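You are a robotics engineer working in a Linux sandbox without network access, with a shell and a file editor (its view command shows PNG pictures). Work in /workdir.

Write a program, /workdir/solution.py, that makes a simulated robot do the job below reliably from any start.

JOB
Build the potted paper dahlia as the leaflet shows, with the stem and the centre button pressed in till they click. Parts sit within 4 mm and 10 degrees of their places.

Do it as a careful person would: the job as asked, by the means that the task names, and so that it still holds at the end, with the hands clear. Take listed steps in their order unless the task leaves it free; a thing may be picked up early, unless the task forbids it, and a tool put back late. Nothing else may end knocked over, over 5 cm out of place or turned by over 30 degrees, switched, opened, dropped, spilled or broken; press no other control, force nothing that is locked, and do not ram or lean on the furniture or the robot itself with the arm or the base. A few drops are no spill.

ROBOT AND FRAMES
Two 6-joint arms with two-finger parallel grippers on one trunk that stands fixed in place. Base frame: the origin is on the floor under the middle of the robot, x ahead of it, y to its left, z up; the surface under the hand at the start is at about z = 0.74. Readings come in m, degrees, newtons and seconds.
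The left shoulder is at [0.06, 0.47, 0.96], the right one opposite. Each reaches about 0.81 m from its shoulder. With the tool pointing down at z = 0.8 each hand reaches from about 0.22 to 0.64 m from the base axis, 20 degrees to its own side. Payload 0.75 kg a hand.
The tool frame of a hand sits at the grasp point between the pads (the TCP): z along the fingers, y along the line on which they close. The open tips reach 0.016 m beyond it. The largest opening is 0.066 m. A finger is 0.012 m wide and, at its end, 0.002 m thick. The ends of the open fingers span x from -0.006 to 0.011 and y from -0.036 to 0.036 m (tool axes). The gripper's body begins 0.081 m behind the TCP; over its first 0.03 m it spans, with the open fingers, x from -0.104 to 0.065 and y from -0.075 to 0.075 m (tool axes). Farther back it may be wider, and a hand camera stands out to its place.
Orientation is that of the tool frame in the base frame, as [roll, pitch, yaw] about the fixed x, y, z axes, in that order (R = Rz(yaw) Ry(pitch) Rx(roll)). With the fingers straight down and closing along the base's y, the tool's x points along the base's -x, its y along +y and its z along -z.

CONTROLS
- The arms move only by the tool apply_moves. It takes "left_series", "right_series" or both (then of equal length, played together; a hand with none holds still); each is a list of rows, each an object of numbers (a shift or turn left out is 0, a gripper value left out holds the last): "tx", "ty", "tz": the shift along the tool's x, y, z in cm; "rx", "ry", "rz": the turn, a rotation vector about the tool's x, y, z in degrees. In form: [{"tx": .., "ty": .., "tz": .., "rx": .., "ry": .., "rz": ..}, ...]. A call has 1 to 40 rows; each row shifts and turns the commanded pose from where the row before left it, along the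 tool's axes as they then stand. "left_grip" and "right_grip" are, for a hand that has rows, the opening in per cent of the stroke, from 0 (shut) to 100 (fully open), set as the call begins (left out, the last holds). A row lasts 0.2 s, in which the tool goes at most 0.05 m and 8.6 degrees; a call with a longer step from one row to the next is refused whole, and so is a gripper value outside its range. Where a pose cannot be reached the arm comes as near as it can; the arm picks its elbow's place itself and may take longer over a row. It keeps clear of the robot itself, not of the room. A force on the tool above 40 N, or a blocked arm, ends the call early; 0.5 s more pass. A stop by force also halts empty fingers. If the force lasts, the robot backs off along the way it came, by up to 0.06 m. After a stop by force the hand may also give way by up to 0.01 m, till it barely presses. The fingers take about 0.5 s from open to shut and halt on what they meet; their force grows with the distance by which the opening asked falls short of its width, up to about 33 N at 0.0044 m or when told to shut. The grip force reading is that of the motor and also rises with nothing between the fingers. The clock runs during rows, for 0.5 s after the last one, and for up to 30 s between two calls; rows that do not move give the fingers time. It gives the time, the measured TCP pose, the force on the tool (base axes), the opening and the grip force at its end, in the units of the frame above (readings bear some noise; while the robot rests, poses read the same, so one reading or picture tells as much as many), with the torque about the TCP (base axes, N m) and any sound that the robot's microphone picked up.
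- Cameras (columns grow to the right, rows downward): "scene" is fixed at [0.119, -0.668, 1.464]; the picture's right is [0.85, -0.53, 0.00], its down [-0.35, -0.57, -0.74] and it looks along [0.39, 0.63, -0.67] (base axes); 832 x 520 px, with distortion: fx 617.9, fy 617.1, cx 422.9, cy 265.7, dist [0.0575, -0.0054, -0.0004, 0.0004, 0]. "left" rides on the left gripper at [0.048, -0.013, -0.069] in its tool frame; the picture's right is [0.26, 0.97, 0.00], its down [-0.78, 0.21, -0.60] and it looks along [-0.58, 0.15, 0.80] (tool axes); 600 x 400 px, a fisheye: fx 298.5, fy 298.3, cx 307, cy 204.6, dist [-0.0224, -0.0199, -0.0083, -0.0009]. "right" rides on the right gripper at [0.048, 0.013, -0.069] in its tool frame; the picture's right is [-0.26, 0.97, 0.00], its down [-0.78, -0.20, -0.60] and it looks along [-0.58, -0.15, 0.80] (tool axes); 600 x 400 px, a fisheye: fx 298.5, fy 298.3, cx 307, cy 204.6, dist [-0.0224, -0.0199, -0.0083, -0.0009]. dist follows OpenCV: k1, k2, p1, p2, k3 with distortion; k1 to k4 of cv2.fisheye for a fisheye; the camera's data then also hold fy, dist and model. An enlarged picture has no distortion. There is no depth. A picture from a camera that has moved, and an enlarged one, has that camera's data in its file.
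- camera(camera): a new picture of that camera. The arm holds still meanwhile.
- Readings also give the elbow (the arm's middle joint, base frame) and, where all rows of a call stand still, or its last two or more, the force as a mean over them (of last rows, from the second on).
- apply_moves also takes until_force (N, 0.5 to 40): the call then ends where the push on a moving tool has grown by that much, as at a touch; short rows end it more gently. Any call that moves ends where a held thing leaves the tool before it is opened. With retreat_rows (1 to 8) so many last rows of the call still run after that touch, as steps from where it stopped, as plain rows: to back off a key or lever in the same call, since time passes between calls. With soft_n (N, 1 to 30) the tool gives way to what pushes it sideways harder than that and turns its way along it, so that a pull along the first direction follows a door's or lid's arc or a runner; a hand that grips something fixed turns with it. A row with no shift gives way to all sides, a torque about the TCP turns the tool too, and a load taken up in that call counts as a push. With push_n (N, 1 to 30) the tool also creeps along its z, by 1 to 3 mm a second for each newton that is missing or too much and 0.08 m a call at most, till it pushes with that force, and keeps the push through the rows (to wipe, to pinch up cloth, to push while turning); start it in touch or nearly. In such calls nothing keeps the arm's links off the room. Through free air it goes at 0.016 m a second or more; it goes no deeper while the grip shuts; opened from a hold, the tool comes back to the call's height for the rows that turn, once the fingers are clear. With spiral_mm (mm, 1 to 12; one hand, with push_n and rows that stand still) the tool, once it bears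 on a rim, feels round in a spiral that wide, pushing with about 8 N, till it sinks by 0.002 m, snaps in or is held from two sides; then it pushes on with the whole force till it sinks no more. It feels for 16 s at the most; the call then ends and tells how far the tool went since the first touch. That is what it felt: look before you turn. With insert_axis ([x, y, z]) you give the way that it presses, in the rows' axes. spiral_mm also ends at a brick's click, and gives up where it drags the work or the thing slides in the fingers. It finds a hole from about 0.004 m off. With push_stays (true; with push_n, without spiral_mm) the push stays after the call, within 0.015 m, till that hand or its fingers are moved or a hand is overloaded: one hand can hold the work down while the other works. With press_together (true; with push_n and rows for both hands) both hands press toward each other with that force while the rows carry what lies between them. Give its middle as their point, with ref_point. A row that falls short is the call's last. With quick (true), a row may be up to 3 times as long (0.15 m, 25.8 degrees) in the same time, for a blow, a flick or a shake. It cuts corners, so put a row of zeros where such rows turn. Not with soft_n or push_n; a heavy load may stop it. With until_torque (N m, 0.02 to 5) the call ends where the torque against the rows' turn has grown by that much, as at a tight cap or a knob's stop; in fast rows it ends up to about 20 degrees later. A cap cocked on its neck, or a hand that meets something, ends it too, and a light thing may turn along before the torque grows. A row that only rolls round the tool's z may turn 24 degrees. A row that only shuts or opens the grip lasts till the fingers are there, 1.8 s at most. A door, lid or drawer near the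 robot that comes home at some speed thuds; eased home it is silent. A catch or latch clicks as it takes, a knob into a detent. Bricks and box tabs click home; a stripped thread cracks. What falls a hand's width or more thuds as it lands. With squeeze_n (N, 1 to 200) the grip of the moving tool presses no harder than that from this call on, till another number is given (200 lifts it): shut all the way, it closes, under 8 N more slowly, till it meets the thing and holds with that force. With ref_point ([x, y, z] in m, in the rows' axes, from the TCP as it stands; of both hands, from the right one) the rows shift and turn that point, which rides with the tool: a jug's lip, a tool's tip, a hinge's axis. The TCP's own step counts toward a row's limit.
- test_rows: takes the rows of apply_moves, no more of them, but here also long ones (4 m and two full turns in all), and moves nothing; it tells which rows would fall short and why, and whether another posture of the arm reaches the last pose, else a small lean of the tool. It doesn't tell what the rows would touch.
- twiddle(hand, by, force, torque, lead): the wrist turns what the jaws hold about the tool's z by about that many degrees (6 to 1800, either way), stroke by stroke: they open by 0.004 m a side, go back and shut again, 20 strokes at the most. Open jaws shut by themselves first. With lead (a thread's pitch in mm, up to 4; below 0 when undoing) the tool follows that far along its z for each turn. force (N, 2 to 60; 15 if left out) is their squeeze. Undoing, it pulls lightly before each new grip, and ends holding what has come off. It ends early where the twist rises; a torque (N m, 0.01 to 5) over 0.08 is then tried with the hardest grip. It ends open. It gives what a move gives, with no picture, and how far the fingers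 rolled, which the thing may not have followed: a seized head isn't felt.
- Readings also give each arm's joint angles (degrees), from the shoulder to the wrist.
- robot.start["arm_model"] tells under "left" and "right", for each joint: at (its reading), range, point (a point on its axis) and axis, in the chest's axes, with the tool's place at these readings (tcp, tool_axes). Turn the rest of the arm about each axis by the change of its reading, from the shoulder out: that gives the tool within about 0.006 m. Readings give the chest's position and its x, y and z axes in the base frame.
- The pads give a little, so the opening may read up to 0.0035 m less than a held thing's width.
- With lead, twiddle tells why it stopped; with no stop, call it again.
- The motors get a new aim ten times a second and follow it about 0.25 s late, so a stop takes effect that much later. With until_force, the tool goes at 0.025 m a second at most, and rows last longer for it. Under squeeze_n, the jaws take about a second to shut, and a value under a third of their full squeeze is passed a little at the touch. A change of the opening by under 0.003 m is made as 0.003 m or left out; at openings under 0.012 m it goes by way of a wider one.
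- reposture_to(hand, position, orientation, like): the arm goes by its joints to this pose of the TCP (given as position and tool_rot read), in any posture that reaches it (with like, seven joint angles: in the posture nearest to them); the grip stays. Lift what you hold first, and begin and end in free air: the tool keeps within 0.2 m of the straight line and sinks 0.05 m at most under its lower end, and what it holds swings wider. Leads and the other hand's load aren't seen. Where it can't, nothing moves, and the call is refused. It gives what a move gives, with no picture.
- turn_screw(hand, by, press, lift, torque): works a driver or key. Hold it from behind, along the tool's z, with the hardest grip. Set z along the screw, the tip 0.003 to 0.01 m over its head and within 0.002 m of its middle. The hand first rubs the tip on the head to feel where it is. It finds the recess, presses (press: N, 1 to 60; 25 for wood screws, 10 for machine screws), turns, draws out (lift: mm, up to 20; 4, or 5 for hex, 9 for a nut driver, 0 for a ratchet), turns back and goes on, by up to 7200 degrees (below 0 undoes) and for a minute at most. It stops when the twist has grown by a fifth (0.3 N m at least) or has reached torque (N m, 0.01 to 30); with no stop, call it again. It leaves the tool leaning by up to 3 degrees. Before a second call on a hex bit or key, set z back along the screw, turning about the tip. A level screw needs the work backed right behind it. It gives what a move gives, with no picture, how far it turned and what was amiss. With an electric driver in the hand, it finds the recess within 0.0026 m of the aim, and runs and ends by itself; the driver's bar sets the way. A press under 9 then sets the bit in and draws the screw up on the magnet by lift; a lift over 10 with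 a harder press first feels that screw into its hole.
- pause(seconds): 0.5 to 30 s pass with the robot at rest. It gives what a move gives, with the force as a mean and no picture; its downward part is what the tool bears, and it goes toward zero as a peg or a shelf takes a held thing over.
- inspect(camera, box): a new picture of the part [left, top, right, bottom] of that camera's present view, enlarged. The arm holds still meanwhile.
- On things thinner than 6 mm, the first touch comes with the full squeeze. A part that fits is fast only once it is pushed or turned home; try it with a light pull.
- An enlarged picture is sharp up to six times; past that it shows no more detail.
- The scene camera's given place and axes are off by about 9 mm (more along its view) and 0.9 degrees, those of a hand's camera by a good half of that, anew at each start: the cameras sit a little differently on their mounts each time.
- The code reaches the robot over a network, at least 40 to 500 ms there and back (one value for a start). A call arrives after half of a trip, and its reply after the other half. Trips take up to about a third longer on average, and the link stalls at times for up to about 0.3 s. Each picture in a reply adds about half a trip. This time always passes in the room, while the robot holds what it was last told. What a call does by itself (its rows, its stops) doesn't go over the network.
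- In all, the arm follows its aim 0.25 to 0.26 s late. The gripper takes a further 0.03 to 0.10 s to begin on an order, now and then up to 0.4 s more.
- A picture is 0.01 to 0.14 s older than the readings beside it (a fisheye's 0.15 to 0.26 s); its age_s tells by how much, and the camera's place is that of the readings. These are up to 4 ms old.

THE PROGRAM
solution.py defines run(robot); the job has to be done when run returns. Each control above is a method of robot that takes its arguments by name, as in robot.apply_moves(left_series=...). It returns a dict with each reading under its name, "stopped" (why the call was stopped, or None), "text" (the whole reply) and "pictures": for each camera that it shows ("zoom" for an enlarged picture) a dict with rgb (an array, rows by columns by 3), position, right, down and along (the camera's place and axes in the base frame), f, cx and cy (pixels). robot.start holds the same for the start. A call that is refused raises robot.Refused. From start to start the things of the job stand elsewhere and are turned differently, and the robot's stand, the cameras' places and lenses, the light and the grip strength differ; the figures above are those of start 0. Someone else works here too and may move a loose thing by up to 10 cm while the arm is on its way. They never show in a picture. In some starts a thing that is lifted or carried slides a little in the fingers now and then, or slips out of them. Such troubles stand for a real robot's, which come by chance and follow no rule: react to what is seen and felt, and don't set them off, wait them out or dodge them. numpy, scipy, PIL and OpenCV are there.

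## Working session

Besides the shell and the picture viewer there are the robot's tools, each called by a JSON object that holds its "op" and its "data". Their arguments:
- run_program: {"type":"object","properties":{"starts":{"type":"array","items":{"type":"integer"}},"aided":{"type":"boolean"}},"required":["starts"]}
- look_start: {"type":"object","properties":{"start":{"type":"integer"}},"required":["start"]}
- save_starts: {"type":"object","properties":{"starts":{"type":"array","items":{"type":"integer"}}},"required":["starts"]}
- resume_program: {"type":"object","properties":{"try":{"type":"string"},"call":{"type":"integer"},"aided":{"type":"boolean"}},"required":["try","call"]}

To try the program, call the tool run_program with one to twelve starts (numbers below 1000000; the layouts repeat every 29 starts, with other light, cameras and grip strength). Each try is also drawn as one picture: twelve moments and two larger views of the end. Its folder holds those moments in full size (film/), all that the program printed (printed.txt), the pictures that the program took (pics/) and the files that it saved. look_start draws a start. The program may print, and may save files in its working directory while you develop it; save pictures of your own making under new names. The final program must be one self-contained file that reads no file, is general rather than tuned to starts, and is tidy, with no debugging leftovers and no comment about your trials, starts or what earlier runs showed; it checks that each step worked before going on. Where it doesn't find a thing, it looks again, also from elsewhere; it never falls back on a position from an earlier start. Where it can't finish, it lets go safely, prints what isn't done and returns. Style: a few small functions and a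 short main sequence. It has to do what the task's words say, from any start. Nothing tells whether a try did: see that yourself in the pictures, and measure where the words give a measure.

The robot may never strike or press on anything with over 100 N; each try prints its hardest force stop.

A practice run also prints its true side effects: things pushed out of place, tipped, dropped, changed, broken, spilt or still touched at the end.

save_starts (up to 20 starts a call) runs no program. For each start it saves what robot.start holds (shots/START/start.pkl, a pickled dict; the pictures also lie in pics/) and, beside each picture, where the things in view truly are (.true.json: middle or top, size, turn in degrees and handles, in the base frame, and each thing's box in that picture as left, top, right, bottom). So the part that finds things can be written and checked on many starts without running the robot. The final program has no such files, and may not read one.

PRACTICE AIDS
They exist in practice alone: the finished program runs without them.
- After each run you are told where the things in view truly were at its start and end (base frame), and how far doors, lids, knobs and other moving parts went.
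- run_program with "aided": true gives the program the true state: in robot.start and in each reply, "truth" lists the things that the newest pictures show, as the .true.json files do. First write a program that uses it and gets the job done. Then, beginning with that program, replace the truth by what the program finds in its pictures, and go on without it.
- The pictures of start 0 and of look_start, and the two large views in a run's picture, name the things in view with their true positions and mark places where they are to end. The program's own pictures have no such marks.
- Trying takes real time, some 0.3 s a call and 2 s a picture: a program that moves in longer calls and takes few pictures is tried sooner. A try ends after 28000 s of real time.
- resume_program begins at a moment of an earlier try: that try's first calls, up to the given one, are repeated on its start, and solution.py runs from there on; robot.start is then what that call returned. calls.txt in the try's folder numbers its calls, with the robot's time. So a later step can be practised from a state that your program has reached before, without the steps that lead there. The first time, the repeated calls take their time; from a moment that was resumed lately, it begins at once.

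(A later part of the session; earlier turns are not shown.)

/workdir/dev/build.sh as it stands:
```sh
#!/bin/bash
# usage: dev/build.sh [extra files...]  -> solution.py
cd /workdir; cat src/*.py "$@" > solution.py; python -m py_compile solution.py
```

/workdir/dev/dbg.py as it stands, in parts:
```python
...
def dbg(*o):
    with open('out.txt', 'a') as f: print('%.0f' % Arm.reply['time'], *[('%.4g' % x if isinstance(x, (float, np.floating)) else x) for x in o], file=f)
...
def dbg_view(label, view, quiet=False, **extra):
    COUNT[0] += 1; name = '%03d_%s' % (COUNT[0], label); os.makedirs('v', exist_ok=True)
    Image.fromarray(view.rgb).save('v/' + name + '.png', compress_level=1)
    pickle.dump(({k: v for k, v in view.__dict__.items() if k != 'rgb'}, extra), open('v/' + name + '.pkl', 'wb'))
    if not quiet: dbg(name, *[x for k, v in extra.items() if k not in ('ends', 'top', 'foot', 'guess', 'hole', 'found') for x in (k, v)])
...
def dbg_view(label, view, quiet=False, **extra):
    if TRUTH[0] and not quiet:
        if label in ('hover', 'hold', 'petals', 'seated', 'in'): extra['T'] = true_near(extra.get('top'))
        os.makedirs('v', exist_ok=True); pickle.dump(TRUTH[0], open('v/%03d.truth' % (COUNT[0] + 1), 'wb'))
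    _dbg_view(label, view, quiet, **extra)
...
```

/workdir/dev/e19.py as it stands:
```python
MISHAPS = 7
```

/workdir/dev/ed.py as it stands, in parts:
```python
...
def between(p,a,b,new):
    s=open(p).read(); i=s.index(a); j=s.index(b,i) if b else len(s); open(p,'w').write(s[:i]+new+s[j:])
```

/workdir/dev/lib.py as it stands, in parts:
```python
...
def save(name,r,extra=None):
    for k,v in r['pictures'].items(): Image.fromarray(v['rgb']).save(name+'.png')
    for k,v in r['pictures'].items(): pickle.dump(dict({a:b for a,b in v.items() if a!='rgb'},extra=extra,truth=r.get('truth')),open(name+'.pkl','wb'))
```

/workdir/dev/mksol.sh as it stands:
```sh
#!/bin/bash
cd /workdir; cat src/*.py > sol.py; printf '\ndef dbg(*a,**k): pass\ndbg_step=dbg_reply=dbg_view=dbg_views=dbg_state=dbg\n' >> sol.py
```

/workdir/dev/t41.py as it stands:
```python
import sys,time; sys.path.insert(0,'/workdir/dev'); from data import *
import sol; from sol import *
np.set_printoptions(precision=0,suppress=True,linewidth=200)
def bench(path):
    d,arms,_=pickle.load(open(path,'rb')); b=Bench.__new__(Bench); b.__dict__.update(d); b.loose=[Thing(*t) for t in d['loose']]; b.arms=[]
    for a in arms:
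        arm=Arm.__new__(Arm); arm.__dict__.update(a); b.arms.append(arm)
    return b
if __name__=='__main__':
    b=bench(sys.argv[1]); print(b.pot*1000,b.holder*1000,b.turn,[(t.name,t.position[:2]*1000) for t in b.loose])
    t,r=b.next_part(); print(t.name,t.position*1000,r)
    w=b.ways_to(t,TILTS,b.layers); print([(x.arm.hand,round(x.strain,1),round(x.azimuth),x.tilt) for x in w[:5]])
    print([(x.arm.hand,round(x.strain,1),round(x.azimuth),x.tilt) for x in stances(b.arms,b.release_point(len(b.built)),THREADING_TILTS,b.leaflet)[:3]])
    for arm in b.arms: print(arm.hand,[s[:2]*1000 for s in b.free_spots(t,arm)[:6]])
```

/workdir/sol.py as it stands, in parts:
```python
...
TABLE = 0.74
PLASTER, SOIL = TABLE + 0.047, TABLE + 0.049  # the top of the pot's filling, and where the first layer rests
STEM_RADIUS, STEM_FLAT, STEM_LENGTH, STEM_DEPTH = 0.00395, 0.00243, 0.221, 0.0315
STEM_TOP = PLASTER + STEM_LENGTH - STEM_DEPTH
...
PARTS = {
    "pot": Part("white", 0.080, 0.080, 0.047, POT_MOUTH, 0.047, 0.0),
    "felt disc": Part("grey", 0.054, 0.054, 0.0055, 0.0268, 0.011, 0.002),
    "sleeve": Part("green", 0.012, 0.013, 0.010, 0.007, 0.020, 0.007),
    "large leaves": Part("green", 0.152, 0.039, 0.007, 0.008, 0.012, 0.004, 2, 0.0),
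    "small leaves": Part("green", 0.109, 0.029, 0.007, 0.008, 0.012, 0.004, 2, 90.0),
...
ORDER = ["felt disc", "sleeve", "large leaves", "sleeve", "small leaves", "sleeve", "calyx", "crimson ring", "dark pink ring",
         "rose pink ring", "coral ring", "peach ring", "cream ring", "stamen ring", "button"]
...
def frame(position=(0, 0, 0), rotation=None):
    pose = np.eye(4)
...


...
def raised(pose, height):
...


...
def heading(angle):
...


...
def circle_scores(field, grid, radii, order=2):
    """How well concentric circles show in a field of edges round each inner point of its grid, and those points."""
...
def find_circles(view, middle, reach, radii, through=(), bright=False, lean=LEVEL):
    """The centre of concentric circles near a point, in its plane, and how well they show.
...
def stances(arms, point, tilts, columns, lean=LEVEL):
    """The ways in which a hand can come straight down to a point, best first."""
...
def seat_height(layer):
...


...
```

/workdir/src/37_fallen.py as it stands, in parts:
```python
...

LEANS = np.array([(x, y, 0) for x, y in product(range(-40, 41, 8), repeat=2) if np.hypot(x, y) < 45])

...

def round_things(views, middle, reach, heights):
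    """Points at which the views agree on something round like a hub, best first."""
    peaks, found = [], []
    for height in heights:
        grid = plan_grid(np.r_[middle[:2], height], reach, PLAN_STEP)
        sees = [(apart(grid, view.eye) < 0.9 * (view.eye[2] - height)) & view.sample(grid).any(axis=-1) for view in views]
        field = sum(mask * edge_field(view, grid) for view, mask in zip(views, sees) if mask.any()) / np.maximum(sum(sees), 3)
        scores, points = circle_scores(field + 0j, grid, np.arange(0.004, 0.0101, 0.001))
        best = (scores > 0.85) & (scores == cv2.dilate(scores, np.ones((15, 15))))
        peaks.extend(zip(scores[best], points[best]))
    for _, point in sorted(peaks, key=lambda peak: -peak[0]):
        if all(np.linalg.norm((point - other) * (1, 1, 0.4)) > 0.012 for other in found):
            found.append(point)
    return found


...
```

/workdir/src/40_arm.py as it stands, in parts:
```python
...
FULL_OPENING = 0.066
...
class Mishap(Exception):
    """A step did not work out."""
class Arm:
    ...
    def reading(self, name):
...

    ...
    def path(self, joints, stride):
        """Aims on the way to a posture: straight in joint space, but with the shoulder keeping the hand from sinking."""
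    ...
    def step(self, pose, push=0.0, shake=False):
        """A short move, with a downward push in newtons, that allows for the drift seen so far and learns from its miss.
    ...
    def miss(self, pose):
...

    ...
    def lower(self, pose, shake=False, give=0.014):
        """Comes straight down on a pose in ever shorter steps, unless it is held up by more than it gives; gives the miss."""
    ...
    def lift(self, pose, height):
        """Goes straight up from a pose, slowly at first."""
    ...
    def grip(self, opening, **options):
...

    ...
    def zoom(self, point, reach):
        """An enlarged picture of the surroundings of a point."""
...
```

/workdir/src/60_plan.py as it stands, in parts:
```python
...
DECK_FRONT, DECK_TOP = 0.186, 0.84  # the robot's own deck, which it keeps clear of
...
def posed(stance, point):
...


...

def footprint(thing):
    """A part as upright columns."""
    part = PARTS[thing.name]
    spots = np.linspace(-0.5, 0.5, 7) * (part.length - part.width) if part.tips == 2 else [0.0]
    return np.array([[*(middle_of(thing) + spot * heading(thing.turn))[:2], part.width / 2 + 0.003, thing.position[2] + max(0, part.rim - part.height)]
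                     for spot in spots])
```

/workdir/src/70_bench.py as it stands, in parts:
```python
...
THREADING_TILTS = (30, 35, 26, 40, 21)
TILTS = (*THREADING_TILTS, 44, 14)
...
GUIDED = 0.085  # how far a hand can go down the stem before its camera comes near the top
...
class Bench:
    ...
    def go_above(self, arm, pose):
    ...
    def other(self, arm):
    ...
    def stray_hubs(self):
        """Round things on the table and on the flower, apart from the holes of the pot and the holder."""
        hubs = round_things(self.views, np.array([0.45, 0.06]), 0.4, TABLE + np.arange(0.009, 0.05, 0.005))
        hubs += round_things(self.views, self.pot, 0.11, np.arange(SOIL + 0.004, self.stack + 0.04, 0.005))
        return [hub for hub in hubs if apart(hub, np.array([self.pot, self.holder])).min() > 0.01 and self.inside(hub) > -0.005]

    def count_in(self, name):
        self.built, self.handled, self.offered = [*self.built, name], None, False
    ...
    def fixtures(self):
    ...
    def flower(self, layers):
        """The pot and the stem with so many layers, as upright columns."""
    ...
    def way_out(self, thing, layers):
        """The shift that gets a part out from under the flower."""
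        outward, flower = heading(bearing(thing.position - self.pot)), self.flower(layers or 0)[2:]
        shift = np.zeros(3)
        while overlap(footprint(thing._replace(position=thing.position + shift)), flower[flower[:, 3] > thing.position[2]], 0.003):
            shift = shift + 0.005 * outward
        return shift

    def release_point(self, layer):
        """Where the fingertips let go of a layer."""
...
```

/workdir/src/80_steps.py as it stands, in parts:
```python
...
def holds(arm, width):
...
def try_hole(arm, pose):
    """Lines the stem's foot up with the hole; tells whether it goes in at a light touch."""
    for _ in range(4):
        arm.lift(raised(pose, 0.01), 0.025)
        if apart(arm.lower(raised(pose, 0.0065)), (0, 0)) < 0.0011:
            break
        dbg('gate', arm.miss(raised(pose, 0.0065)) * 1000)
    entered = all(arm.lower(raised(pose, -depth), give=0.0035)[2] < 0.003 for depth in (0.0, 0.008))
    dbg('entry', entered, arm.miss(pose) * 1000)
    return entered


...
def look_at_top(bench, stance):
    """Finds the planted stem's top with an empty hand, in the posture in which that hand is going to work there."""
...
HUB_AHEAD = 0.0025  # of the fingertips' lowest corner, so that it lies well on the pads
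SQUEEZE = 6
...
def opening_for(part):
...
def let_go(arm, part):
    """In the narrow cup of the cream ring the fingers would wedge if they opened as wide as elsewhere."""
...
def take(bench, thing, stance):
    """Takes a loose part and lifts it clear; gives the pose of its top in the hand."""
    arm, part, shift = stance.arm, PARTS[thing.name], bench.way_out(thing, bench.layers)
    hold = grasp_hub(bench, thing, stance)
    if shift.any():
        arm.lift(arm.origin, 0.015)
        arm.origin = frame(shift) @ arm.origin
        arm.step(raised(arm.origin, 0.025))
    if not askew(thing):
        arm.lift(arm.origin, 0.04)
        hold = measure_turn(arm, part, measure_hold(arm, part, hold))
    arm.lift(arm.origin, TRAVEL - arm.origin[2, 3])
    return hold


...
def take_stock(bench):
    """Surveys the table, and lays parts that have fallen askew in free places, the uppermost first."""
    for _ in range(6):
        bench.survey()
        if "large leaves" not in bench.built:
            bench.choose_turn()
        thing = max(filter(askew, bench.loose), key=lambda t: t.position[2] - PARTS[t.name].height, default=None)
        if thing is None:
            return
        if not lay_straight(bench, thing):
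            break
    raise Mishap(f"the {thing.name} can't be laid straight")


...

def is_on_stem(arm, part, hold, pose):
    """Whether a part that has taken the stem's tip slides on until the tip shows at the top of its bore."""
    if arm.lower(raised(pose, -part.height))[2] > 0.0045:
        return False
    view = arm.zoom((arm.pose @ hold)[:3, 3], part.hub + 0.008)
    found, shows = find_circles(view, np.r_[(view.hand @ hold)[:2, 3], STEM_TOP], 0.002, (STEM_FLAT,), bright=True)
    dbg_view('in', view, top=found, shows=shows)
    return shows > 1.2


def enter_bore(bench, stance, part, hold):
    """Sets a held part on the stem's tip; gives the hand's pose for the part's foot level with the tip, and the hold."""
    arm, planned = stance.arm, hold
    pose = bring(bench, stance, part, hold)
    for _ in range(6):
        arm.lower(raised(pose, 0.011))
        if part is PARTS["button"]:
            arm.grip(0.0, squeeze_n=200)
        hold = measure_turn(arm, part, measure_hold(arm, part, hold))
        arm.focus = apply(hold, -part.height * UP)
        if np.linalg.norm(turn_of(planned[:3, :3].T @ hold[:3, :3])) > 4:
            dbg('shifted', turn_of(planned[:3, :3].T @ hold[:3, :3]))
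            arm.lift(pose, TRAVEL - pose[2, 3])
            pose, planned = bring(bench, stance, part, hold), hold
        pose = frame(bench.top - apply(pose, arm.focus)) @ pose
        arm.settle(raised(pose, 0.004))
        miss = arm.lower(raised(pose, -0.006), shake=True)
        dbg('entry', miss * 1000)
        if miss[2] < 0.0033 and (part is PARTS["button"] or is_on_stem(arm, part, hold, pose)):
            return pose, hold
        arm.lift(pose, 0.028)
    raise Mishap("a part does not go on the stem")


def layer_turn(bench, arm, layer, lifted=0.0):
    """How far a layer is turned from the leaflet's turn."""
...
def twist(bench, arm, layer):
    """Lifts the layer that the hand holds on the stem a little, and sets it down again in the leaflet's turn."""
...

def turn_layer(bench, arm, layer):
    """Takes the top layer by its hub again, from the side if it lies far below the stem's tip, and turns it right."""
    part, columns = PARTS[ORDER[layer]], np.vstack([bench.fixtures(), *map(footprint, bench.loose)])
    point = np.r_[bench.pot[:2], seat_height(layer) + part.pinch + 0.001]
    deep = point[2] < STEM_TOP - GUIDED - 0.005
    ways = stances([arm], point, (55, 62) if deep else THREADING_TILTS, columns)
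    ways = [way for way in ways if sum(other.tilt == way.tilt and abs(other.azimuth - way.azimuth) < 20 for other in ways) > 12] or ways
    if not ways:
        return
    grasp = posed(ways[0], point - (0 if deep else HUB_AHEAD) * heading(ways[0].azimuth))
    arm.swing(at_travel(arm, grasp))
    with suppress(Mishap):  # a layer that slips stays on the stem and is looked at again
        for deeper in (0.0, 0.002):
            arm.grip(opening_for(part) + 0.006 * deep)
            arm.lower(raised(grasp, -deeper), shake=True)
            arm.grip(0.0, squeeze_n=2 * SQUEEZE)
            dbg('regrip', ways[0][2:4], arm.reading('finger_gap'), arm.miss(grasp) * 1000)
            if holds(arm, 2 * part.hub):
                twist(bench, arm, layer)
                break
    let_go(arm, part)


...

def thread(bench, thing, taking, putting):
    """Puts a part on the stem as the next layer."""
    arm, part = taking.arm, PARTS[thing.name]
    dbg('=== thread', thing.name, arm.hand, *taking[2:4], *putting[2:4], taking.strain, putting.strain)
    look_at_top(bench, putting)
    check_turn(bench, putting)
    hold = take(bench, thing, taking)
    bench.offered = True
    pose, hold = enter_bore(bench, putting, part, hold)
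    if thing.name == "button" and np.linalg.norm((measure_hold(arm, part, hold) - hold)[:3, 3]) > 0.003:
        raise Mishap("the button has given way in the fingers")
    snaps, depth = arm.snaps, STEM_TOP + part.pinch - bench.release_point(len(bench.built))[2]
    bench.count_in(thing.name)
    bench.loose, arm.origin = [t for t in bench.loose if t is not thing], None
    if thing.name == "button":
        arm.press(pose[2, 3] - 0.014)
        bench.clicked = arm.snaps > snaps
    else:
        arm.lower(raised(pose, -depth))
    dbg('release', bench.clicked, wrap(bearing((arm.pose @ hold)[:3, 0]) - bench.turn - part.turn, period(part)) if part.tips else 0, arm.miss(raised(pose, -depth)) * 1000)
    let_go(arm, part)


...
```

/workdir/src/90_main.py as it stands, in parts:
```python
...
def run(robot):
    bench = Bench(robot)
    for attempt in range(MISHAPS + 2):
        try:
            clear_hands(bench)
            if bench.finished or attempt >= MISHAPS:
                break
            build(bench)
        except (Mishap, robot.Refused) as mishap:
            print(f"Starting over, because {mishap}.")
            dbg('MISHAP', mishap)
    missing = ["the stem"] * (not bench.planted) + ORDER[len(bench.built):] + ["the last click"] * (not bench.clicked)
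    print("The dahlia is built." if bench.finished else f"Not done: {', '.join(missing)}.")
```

```bash
cd /workdir && grep -v -E "^   " runs/039_start106/out.txt | cut -c1-190 | sed -n 1,60p; grep -n "felt disc \[" runs/039_start106/out.txt
```

```text
76 calibration 0.4714
76 survey [0.37 0.   0.79] [0.49 0.1  0.74] 
76 side [497.47 -78.33 747.  ] [10.97 13.22] 88.67 16
76 side [264.24 -76.13 747.  ] [11.89 13.09] 47.73 16
76 side [ 408.38 -168.22  747.  ] [10.92 12.96] 83.69 13
76 parts lost [] built 0 []
116 019_top shows 1.177 off [0.9 3.7 0. ]
127 020_stem width 0.0078 shows 0.931
149 before [370.12  -4.16 898.02] [370.01   1.77 813.15]
153 021_hole round 1.399 shows 0.8535 hand [369.61  -3.94 897.38] tip [369.36   2.13 812.53]
162 022_hole round 1.464 shows 0.868 hand [368.97  -3.85 895.84] tip [368.47   2.37 811.  ]
162 hole [1.51 0.5  0.  ] [-0.47 -0.36  0.  ] [-0.2  0.1  0. ]
176 entry True [-1.37  1.22 -9.12]
191 planted False [  0.61  -2.31 -40.77]
214 023_top shows 1.439 off [-0.9  1.9  0. ]
237 REPLY None snap
237 pressed True [-1.01 -1.24  0.13]
241 === relocate stamen ring right 91.01 30 1.766 [0.26 0.03 0.75] 97 30
271 024_hover name stamen ring shows 2.105 off [ 0.52 -0.8   0.19] T TRUE stamen [273  -2 745] yaw 6.0 tilt 0
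281 gripped 0.0223 [-0.93  0.46 -0.39]
285 025_hold shows 1.916 through 1.457 moved [-0.94  0.41  0.86] at [ 6.56  0.1  -6.27] T TRUE stamen [271  -6 783] yaw 7.0 tilt 1
317 === thread felt disc right 153.9 30 85.82 30 1.099 0.0125
322 026_top shows 1.453 off [ 1.6 -2.5  0. ]
343 027_hover name felt disc shows 0.2325 off [-7.15 -3.99 -1.43] T TRUE felt [196 -86 745] yaw -92.0 tilt 0
343 MISHAP the felt disc is not in its place
436 survey [0.37 0.   0.79] [0.49 0.1  0.74] 
436 leaning felt disc [199.48 -88.17 751.89] [0.55 2.41 0.  ] 1.097 1.137 1.142 14
436 side [497.38 -78.03 747.  ] [11.49 13.29] 85.76 15
436 side [264.62 -75.82 747.  ] [11.92 12.08] 89.76 16
436 side [ 408.41 -168.28  747.  ] [11.29 13.11] 72.37 13
436 parts lost [] built 0 []
436 === thread felt disc right 161.9 35 85.68 35 1.744 0.3458
477 046_top shows 1.459 off [ 1.  -1.1  0. ]
497 047_hover name felt disc shows 1.761 off [-0.52 -1.01 -2.13] T TRUE felt [196 -86 745] yaw -92.0 tilt 0
508 gripped 0.0504 [0.84 1.2  0.59]
512 048_hold shows 0.5906 through 0.2065 moved [-2.47  1.18 -4.22] at [ 7.01 -0.89 -0.28] T TRUE felt [196 -87 781] yaw -87.0 tilt 36
512 MISHAP a part is not held as it should be
628 survey [0.37 0.   0.79] [0.49 0.1  0.74] 
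628 leaning felt disc [199.31 -88.22 751.9 ] [0.29 2.64 0.  ] 1.074 1.097 1.158 14
628 side [497.25 -78.14 747.  ] [11.28 13.34] 79.28 15
628 side [264.47 -75.83 747.  ] [11.82 11.9 ] -156.4 16
628 side [ 408.2  -167.96  747.  ] [11.05 13.08] 77.44 13
628 parts lost [] built 0 []
628 === thread felt disc right 162 35 85.7 35 1.753 0.3458
669 067_top shows 1.449 off [ 1.2 -1.2  0. ]
690 068_hover name felt disc shows 1.778 off [ 0.28 -0.76 -1.63] T TRUE felt [196 -86 745] yaw -86.0 tilt 0
701 gripped 0.0497 [ 0.79 -0.04  0.59]
704 069_hold shows 0.5498 through 0.2719 moved [-2.78  0.49 -4.99] at [ 6.93 -0.41  0.63] T TRUE felt [196 -88 779] yaw -88.0 tilt 34
704 MISHAP a part is not held as it should be
821 survey [0.37 0.   0.79] [0.49 0.1  0.74] 
821 side [497.24 -78.05 747.  ] [11.46 13.33] 85.16 15
821 side [264.45 -76.19 747.  ] [12.   12.65] 47.22 16
821 side [ 408.4  -167.99  747.  ] [10.94 13.43] 84.15 13
821 leaning felt disc [219.76  79.96 747.21] [4.58 6.28 0.  ] 0.5391 0.8841 0.2222 16
821 leaning felt disc [228.06  60.6  747.16] [0.   3.45 0.  ] 0.5295 0.8979 0.1963 16
821 leaning felt disc [210.87  46.29 746.29] [-4.18  5.03  0.  ] 0.4852 0.7824 0.2287 16
821 leaning felt disc [197.66  78.54 746.51] [ 4.64 11.3   0.  ] 0.6014 0.8146 0.4344 16
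821 leaning felt disc [193.41  57.7  746.23] [2.29 5.31 0.  ] 0.5943 0.7457 0.484 15
821 parts lost ['felt disc'] built 0 []
821 MISHAP the felt disc is not to be seen
10:   felt disc [212.55 -28.52 751.  ] 0 17 
58:   felt disc [197.08 -87.37 751.  ] 0 3
59:436 leaning felt disc [199.48 -88.17 751.89] [0.55 2.41 0.  ] 1.097 1.137 1.142 14
86:   felt disc [197.32 -87.02 751.  ] 0 3
87:628 leaning felt disc [199.31 -88.22 751.9 ] [0.29 2.64 0.  ] 1.074 1.097 1.158 14
117:821 leaning felt disc [219.76  79.96 747.21] [4.58 6.28 0.  ] 0.5391 0.8841 0.2222 16
118:821 leaning felt disc [228.06  60.6  747.16] [0.   3.45 0.  ] 0.5295 0.8979 0.1963 16
119:821 leaning felt disc [210.87  46.29 746.29] [-4.18  5.03  0.  ] 0.4852 0.7824 0.2287 16
120:821 leaning felt disc [197.66  78.54 746.51] [ 4.64 11.3   0.  ] 0.6014 0.8146 0.4344 16
121:821 leaning felt disc [193.41  57.7  746.23] [2.29 5.31 0.  ] 0.5943 0.7457 0.484 15
143:934 leaning felt disc [219.16  80.19 746.15] [3.09 6.05 0.  ] 0.5789 0.9602 0.2098 16
144:934 leaning felt disc [227.8   60.41 746.01] [-0.29  3.95  0.  ] 0.5014 0.8245 0.1889 16
145:934 leaning felt disc [193.62  57.51 746.25] [0.5  6.02 0.  ] 0.5965 0.7313 0.4776 15
146:934 leaning felt disc [197.68  78.4  746.46] [ 5.14 10.53  0.  ] 0.6291 0.8368 0.4714 16
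147:934 leaning felt disc [211.02  45.63 746.43] [-2.82  9.    0.  ] 0.5666 0.9299 0.2198 15
169:1047 leaning felt disc [218.63  80.59 746.16] [2.32 4.39 0.  ] 0.5422 0.8968 0.2128 16
170:1047 leaning felt disc [193.23  57.88 746.35] [0.8  6.98 0.  ] 0.6203 0.7784 0.5027 15
171:1047 leaning felt disc [227.6   60.7  746.03] [-0.96  4.57  0.  ] 0.5135 0.8473 0.1963 16
172:1047 leaning felt disc [197.39  78.84 746.46] [2.53 9.76 0.  ] 0.6003 0.8205 0.4521 16
173:1047 leaning felt disc [211.03  45.98 746.44] [-3.91  8.84  0.  ] 0.5304 0.8676 0.2078 15
195:1159 leaning felt disc [219.2   80.19 746.12] [3.71 2.98 0.  ] 0.554 0.9313 0.2002 16
196:1159 leaning felt disc [228.57  60.72 747.42] [-0.02  2.32  0.  ] 0.5453 0.9233 0.1813 16
197:1159 leaning felt disc [193.18  57.2  746.16] [4.15 3.48 0.  ] 0.6009 0.7565 0.4743 15
198:1159 leaning felt disc [198.07  78.78 746.52] [ 3.72 13.57  0.  ] 0.6552 0.8889 0.4714 15
199:1159 leaning felt disc [211.    46.02 746.38] [-3.5   7.54  0.  ] 0.5561 0.8976 0.2481 15
```

```bash
cd /workdir && python - <<'P'
from PIL import Image
import glob
fs=[glob.glob(f'runs/039_start106/v/{n:03d}_*.png')[0] for n in (47,48,79,83)]
ims=[Image.open(f) for f in fs]
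W=Image.new('RGB',(1200,900))
W.paste(ims[0].resize((500,500)),(0,0)); W.paste(ims[1].resize((500,500)),(600,0)); W.paste(ims[2],(0,500)); W.paste(ims[3],(600,500))
W.save('view/a.png'); print(fs)
P
```

```text
['runs/039_start106/v/047_hover.png', 'runs/039_start106/v/048_hold.png', 'runs/039_start106/v/079_survey.png', 'runs/039_start106/v/083_survey.png']
```

View /workdir/view/a.png

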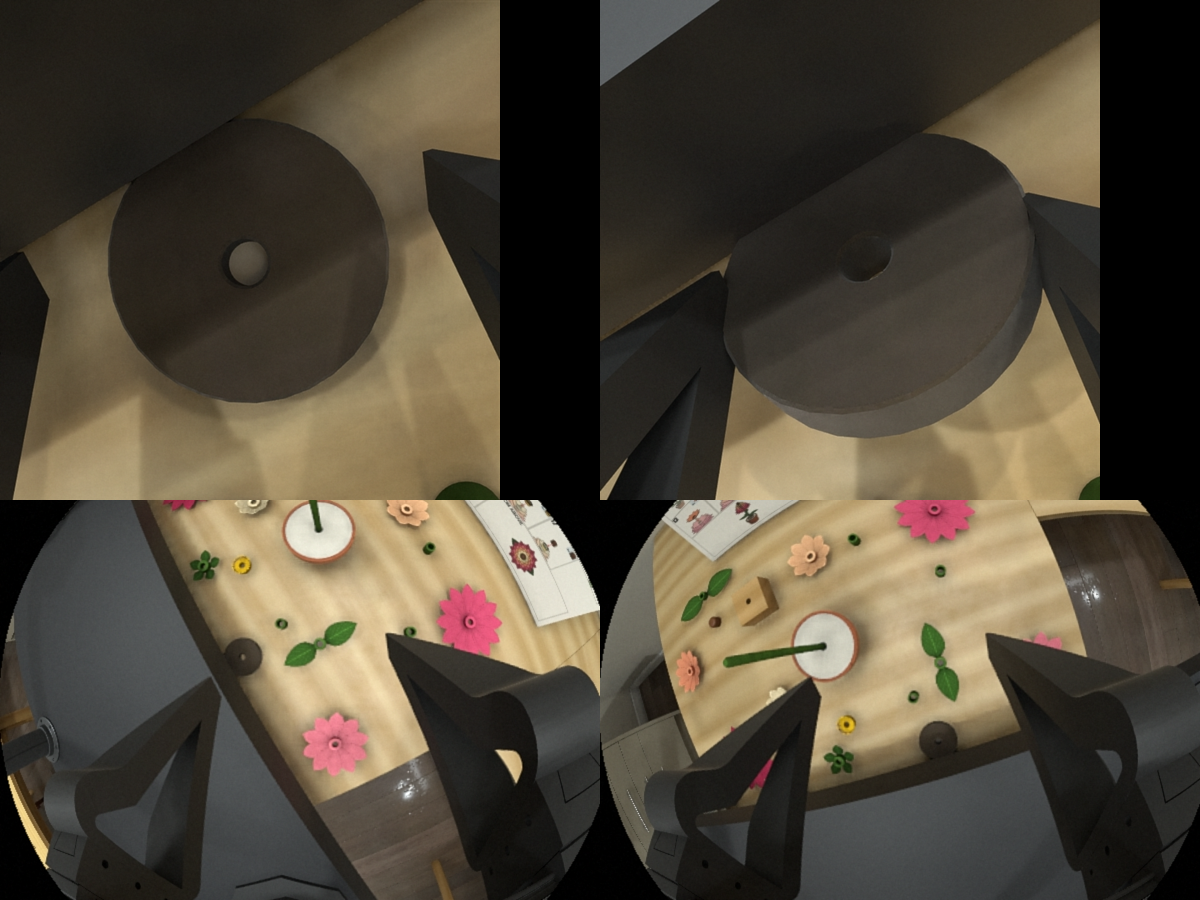

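```bash
cd /workdir && grep -A26 "=== thread cream" runs/039_start102/out.txt | cut -c1-170 | head -40; cd dev; python - <<'P'
from t41 import *
b=bench('../runs/039_start102/state_13.pkl'); print(b.pot*1000)
layer=12; part=PARTS[ORDER[layer]]
point = np.r_[b.pot[:2], seat_height(layer) + part.pinch + 0.001]
cols=np.vstack([b.fixtures(), *map(footprint, b.loose)])
for arm in b.arms:
    print(arm.hand,[(round(w.strain,1),round(w.azimuth),w.tilt) for w in stances([arm],point,TILTS,cols)[:6]])
    print(arm.hand,[(round(w.strain,1),round(w.azimuth),w.tilt) for w in stances([arm],b.release_point(13),TILTS,b.leaflet)[:6]])
P
```

```text
1802 === thread cream ring left -94.3 30 -65.11 30 0.425 0.0625
1806 127_top shows 1.436 off [0.  0.4 0. ]
1808 128_seated name peach ring turn 75.5 off -2.764 T TRUE peach [493  75 946] yaw 118.0 tilt 0
1832 129_hover name cream ring shows 2.302 off [-1.16  0.47 -1.51] T TRUE cream [410 246 749] yaw -158.0 tilt 0
1844 gripped 0.0162 [ 1.28 -0.53  0.88]
1847 130_hold shows 1.695 through 1.188 moved [ 0.99  1.23 -0.83] at [ 2.84  0.32 -3.34] T TRUE cream [406 248 788] yaw -162.0 tilt 1
1847 131_petals turn -21.74 off -5.407 T TRUE cream [406 248 788] yaw -162.0 tilt 1
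1855 turn 2.245 368 0.09592
1866 132_hold shows 1.954 through 1.071 moved [-0.02  0.2   0.79] at [ 3.09  0.22 -4.11] T TRUE cream [493  74 999] yaw -127.0 tilt 1
1866 133_petals turn 7.643 off -1.315 T TRUE cream [493  74 999] yaw -127.0 tilt 1
1882 entry [0.6  0.14 0.48]
1885 134_in shows 1.485 T TRUE cream [492  75 977] yaw -127.0 tilt 1
1890 release True -1.585 [0.46 0.13 0.43]
1896 === thread stamen ring right 76.89 40 59.81 40 0.7542 1.75
1907 135_top shows 1.447 off [ 1.2 -0.3  0. ]
1909 136_seated name cream ring turn 98 off -9.443 T TRUE cream [492  75 955] yaw -137.0 tilt 0
1914 137_top shows 1.447 off [-0.1  0.4  0. ]
1915 138_seated name cream ring turn 98 off -9.378 T TRUE cream [492  75 955] yaw -137.0 tilt 0
1920 139_top shows 1.462 off [ 0.1 -0.4  0. ]
1922 140_seated name cream ring turn 98 off -9.399 T TRUE cream [492  75 955] yaw -137.0 tilt 0
1928 141_top shows 1.452 off [0.1 0.2 0. ]
1929 142_seated name cream ring turn 98 off -9.283 T TRUE cream [492  75 955] yaw -137.0 tilt 0
1934 143_top shows 1.462 off [0.1 0.1 0. ]
1936 144_seated name cream ring turn 98 off -9.396 T TRUE cream [492  75 955] yaw -137.0 tilt 0
1941 145_top shows 1.453 off [-0.1  0.2  0. ]
1962 146_hover name stamen ring shows 2.085 off [-1.25 -0.11 -0.59] T TRUE stamen [535 -44 745] yaw 50.0 tilt 0
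1973 gripped 0.0211 [-0.34  0.07 -0.78]
[492.  80. 787.]
left [(np.float64(0.0), -13, 30), (np.float64(0.0), -71, 30), (np.float64(0.0), -16, 30), (np.float64(0.0), -68, 30), (np.float64(0.1), -10, 30), (np.float64(0.1), -74, 30)]
left [(np.float64(0.0), -13, 30), (np.float64(0.0), -71, 30), (np.float64(0.0), -16, 30), (np.float64(0.0), -68, 30), (np.float64(0.1), -10, 30), (np.float64(0.1), -74, 30)]
right [(np.float64(1.4), 60, 44), (np.float64(1.4), 44, 44), (np.float64(1.4), 57, 44), (np.float64(1.4), 63, 44), (np.float64(1.4), 41, 44), (np.float64(1.5), 66, 44)]
right [(np.float64(1.4), 60, 44), (np.float64(1.4), 44, 44), (np.float64(1.4), 57, 44), (np.float64(1.4), 63, 44), (np.float64(1.4), 41, 44), (np.float64(1.5), 66, 44)]
```

```bash
cd /workdir && python - <<'P'
import sys; sys.path.insert(0,'dev'); from ed import *
between('src/80_steps.py','def is_on_stem(','def enter_bore(','''def is_on_stem(arm, part, hold, pose):
    """Whether a part that has taken the stem's tip slides on until the whole tip shows at the top of its bore."""
    for depth in part.height + np.array([0.0, 0.004]):
        if arm.lower(raised(pose, -depth), give=0.006)[2] > 0.0045:
            return False
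        view = arm.zoom((arm.pose @ hold)[:3, 3], part.hub + 0.008)
        shows = find_circles(view, np.r_[(view.hand @ hold)[:2, 3], STEM_TOP], 0.002, (STEM_FLAT,), bright=True)[1]
        dbg_view('in', view, top=(view.hand @ hold)[:3, 3], shows=shows)
        if not 1.0 < shows < 1.36:
            break
    return shows > 1.3


''')
sub('src/80_steps.py',
('''    for _ in range(6):
        arm.lower(raised(pose, 0.011))''','''    for _ in range(4):
        arm.lower(raised(pose, 0.011))'''),
('''        arm.lift(arm.origin, 0.015)
        arm.origin = frame(shift) @ arm.origin
        arm.step(raised(arm.origin, 0.025))
''','''        rise = 0.005 if under_deck(thing) else 0.025
        arm.lift(arm.origin, 0.6 * rise)
        arm.origin = frame(shift) @ arm.origin
        arm.step(raised(arm.origin, rise))
'''))
between('src/80_steps.py','def turn_layer(','def thread(','''def regrip_stance(bench, arm, point, tilts):
    """A stance at the stem, best of this arm and with room to turn either way."""
    ways = stances(bench.arms, point, tilts, np.vstack([bench.fixtures(), *map(footprint, bench.loose)]))
    roomy = [way for way in ways if sum((other.arm, other.tilt) == (way.arm, way.tilt) and abs(other.azimuth - way.azimuth) < 20 for other in ways) > 12]
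    return min(roomy or ways, key=lambda way: way.strain + (way.arm is not arm), default=None)


def turn_layer(bench, arm, layer):
    """Takes the top layer by its hub again, from the side if it lies far below the stem's tip, and turns it right."""
    part, height = PARTS[ORDER[layer]], seat_height(layer) + PARTS[ORDER[layer]].pinch + 0.001
    deep = height < STEM_TOP - GUIDED - 0.005
    stance = regrip_stance(bench, arm, np.r_[bench.pot[:2], height], (55, 62) if deep else THREADING_TILTS)
    if stance is None:
        return
    if stance.arm is not arm:
        arm = stance.arm
        look_at_top(bench, regrip_stance(bench, arm, bench.top, TILTS))
    grasp = posed(stance, np.r_[bench.pot[:2], height] - (0 if deep else HUB_AHEAD) * heading(stance.azimuth))
    bench.go_above(arm, grasp)
    with suppress(Mishap):  # a layer that slips stays on the stem and is looked at again
        for deeper in (0.0, 0.002):
            arm.grip(opening_for(part) + 0.006 * deep)
            arm.lower(raised(grasp, -deeper), shake=True)
            arm.grip(0.0, squeeze_n=2 * SQUEEZE)
            dbg('regrip', arm.hand, stance[2:4], arm.reading('finger_gap'), arm.miss(grasp) * 1000)
            if holds(arm, 2 * part.hub):
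                twist(bench, arm, layer)
                break
    let_go(arm, part)


def check_turn(bench, stance):
    """The large leaves set the flower's turn for as long as they show; a top layer that is off is turned right."""
    layer, leaves = len(bench.built) - 1, ORDER.index("large leaves")
    for limit in (5, 5, 5, 6.5, 8) if layer >= leaves else ():
        stance.arm.grip(FULL_OPENING)
        if layer < ORDER.index("crimson ring"):
            bench.turn += layer_turn(bench, stance.arm, leaves)
        if layer == leaves or not PARTS[ORDER[layer]].tips or abs(layer_turn(bench, stance.arm, layer)) < limit:
            break
        if limit == 8:
            raise Mishap(f"the {ORDER[layer]} is not turned as the leaflet shows")
        turn_layer(bench, stance.arm, layer)
        look_at_top(bench, stance)


''')
sub('src/60_plan.py',('''def footprint(thing):''','''def under_deck(thing):
    """How far a part reaches under the robot's deck."""
    return max(0.0, *(DECK_FRONT - 0.01 - x + radius for x, _, radius, _ in footprint(thing)))


def footprint(thing):'''))
sub('src/70_bench.py',
('''        """The shift that gets a part out from under the flower."""
''','''        """The shift that gets a part out from under the robot's deck or the flower."""
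        if under_deck(thing):
            return (under_deck(thing) + 0.006) * heading(0)
'''),
('''        hubs += round_things(self.views, self.pot, 0.11, np.arange(SOIL + 0.004, self.stack + 0.04, 0.005))
''','''        hubs += round_things(self.views, self.pot, 0.11, np.arange(SOIL + 0.004, self.stack + 0.04, 0.005))
        if "felt disc" in self.lost:
            hubs += round_things(self.views, np.array([0.45, 0.06]), 0.4, [TABLE + PARTS["felt disc"].height], [PARTS["felt disc"].hub])
'''))
sub('src/37_fallen.py',('def round_things(views, middle, reach, heights):','def round_things(views, middle, reach, heights, radii=HUB_RADII):'),
('circle_scores(field + 0j, grid, np.arange(0.004, 0.0101, 0.001))','circle_scores(field + 0j, grid, radii)'),
('LEANS = np','HUB_RADII = np.arange(0.004, 0.0101, 0.001)\nLEANS = np'))
P
dev/mksol.sh; cat dev/t31.py; grep -n "def loadv" -A8 dev/data.py
```

```text
# offline: find_parts + better_place on a saved survey.  usage: RUN:surveyindex:built:handled
import sys,time; sys.path.insert(0,'/workdir/dev'); from data import *
import sol; from sol import *
sol.dbg=lambda *a:print('   ',*[('%.2f'%x if isinstance(x,(float,np.floating)) else x) for x in a]) if a[0]!='side' else None
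np.set_printoptions(precision=0,suppress=True,linewidth=200)
for arg in sys.argv[1:]:
    d,k,built,handled=arg.split(':'); k=int(k); built=int(built); print(arg); t0=time.time()
    fs=sorted(glob.glob(f'runs/{d}/v/*survey.pkl')); k%=len(fs)//18
    class R: start=pickle.load(open('shots/0/start.pkl','rb'))
    b=Bench.__new__(Bench); b.arms=[Arm(R,h) for h in SIDE]
    first=[loadv(p)[0] for p in fs[:18]]; b.views=[loadv(p)[0] for p in fs[18*k:18*k+18]]
    b.leaflet,b.table=leaflet_columns(first),table_outline(first)
    b.holder=np.r_[find_upright_stem(first,np.array([0.5,0.05]),0.4,TABLE+np.array([.07,.12,.17,.21]))[1,:2],TABLE]
    l=[l for l in open(f'runs/{d}/out.txt') if ' survey [' in l][k]; b.pot=np.array([float(x) for x in l.split('[')[1].split(']')[0].split()])
    b.planted=built>=0; b.built=ORDER[:max(built,0)]; b.handled=[n for n in PARTS if n.startswith(handled)][0]; b.offered=False; b.clicked=True; b.turn=90
    things=[t for t in gather([s for v in b.views for s in sightings(v)]) if t.votes>2]
    if b.planted: b.pot=np.r_[find_upright_stem(b.views,b.pot,0.16,[max(b.stack,STEM_TOP-0.06)+0.004,STEM_TOP-0.004])[1,:2],PLASTER]
    else: b.pot=[t.position for t in things if t.name=='pot'][0]
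    sts=sorted(glob.glob(f'runs/{d}/state_{max(built,1)}.pkl'))
    if sts: b.turn=pickle.load(open(sts[0],'rb'))[0]['turn']
    b.find_parts(things); print('    pot',b.pot*1000,'%.0fs'%(time.time()-t0))
    for t in filter(askew,b.loose):
        for u,w in [(u,b.ways_to(u,TILTS,b.layers)) for u in (both_ends(t) if lying(t) else [t])]+([(t,b.ways_to_shift(t))] if lying(t) else []):
            t0=time.time(); p=b.better_place(u,w)
            print('    plan',u.name,len(w),b.way_out(u,b.layers)*1000,p and (p[0].arm.hand,round(p[0].strain,1),round(p[0].azimuth),p[0].tilt,'>',round(p[1].strain,1),round(p[1].azimuth),p[1].tilt,p[2].position*1000),'%.0fs'%(time.time()-t0))
34:def loadv(path):
35-    import sol
36-    path=path[:-4] if path.endswith(('.png','.pkl')) else path
37-    d,e=pickle.load(open(path+'.pkl','rb')); v=sol.View.__new__(sol.View); v.__dict__.update(d); v.rgb=cv2.imread(path+'.png')[:,:,::-1].copy(); return v,e
```

```bash
cd /workdir && python - <<'P'
import sys; sys.path.insert(0,'dev'); from ed import *
sub('src/80_steps.py',('regrip_stance(bench, arm, bench.top, TILTS))','regrip_stance(bench, arm, bench.top, TILTS) or stance)'))
P
dev/mksol.sh; sed -i 's/for t in filter(askew,b.loose):/for t in [t for t in b.loose if askew(t) or under_deck(t)]:/' dev/t31.py; time python dev/t31.py 039_start106:3:0:felt 039_start106:1:0:felt 2>&1 | cut -c1-200
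```

```text
039_start106:3:0:felt
    leaning felt disc [195. -86. 752.] [1. 2. 0.] 1.08 1.19 1.07 14
    parts lost [] built 0 []
    pot [370.   1. 787.] 64s
Traceback (most recent call last):
  File "/workdir/dev/t31.py", line 23, in <module>
    for u,w in [(u,b.ways_to(u,TILTS,b.layers)) for u in (both_ends(t) if lying(t) else [t])]+([(t,b.ways_to_shift(t))] if lying(t) else []):
                   ~~~~~~~~~^^^^^^^^^^^^^^^^^^
  File "/workdir/sol.py", line 1113, in ways_to
    misses = [(hand, azimuth) for place, hand, azimuth in self.misses if apart(place, thing.position) < 0.01]
                                                          ^^^^^^^^^^^
AttributeError: 'Bench' object has no attribute 'misses'
real	1m4.516s
user	1m3.061s
sys	0m3.869s
```

```bash
cd /workdir && sed -i 's/b.planted=built>=0;/b.misses=[]; b.planted=built>=0;/' dev/t31.py; time python dev/t31.py 039_start106:1:0:felt 2>&1 | cut -c1-200
```

```text
039_start106:1:0:felt
    leaning felt disc [199. -88. 752.] [1. 2. 0.] 1.10 1.14 1.14 14
    parts lost [] built 0 []
    pot [370.   1. 787.] 28s
    plan felt disc 9 [13.  0.  0.] ('right', np.float64(1.8), 159, 35, '>', np.float64(0.9), 128, np.int64(35), array([235., -25., 751.])) 1s
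real	0m29.036s
user	0m28.364s
sys	0m1.181s
```

```bash
cd /workdir && python - <<'P'
import sys; sys.path.insert(0,'dev'); from ed import *
sub('src/90_main.py',('''        except (Mishap, robot.Refused) as mishap:
''','''        except (Mishap, robot.Refused, ValueError) as mishap:  # the last comes from a picture with nothing in it to fit
'''))
P
cp dev/e19.py /tmp/e19.py; dev/build.sh dev/dbg.py dev/e19.py
```

```text
(no output)
```

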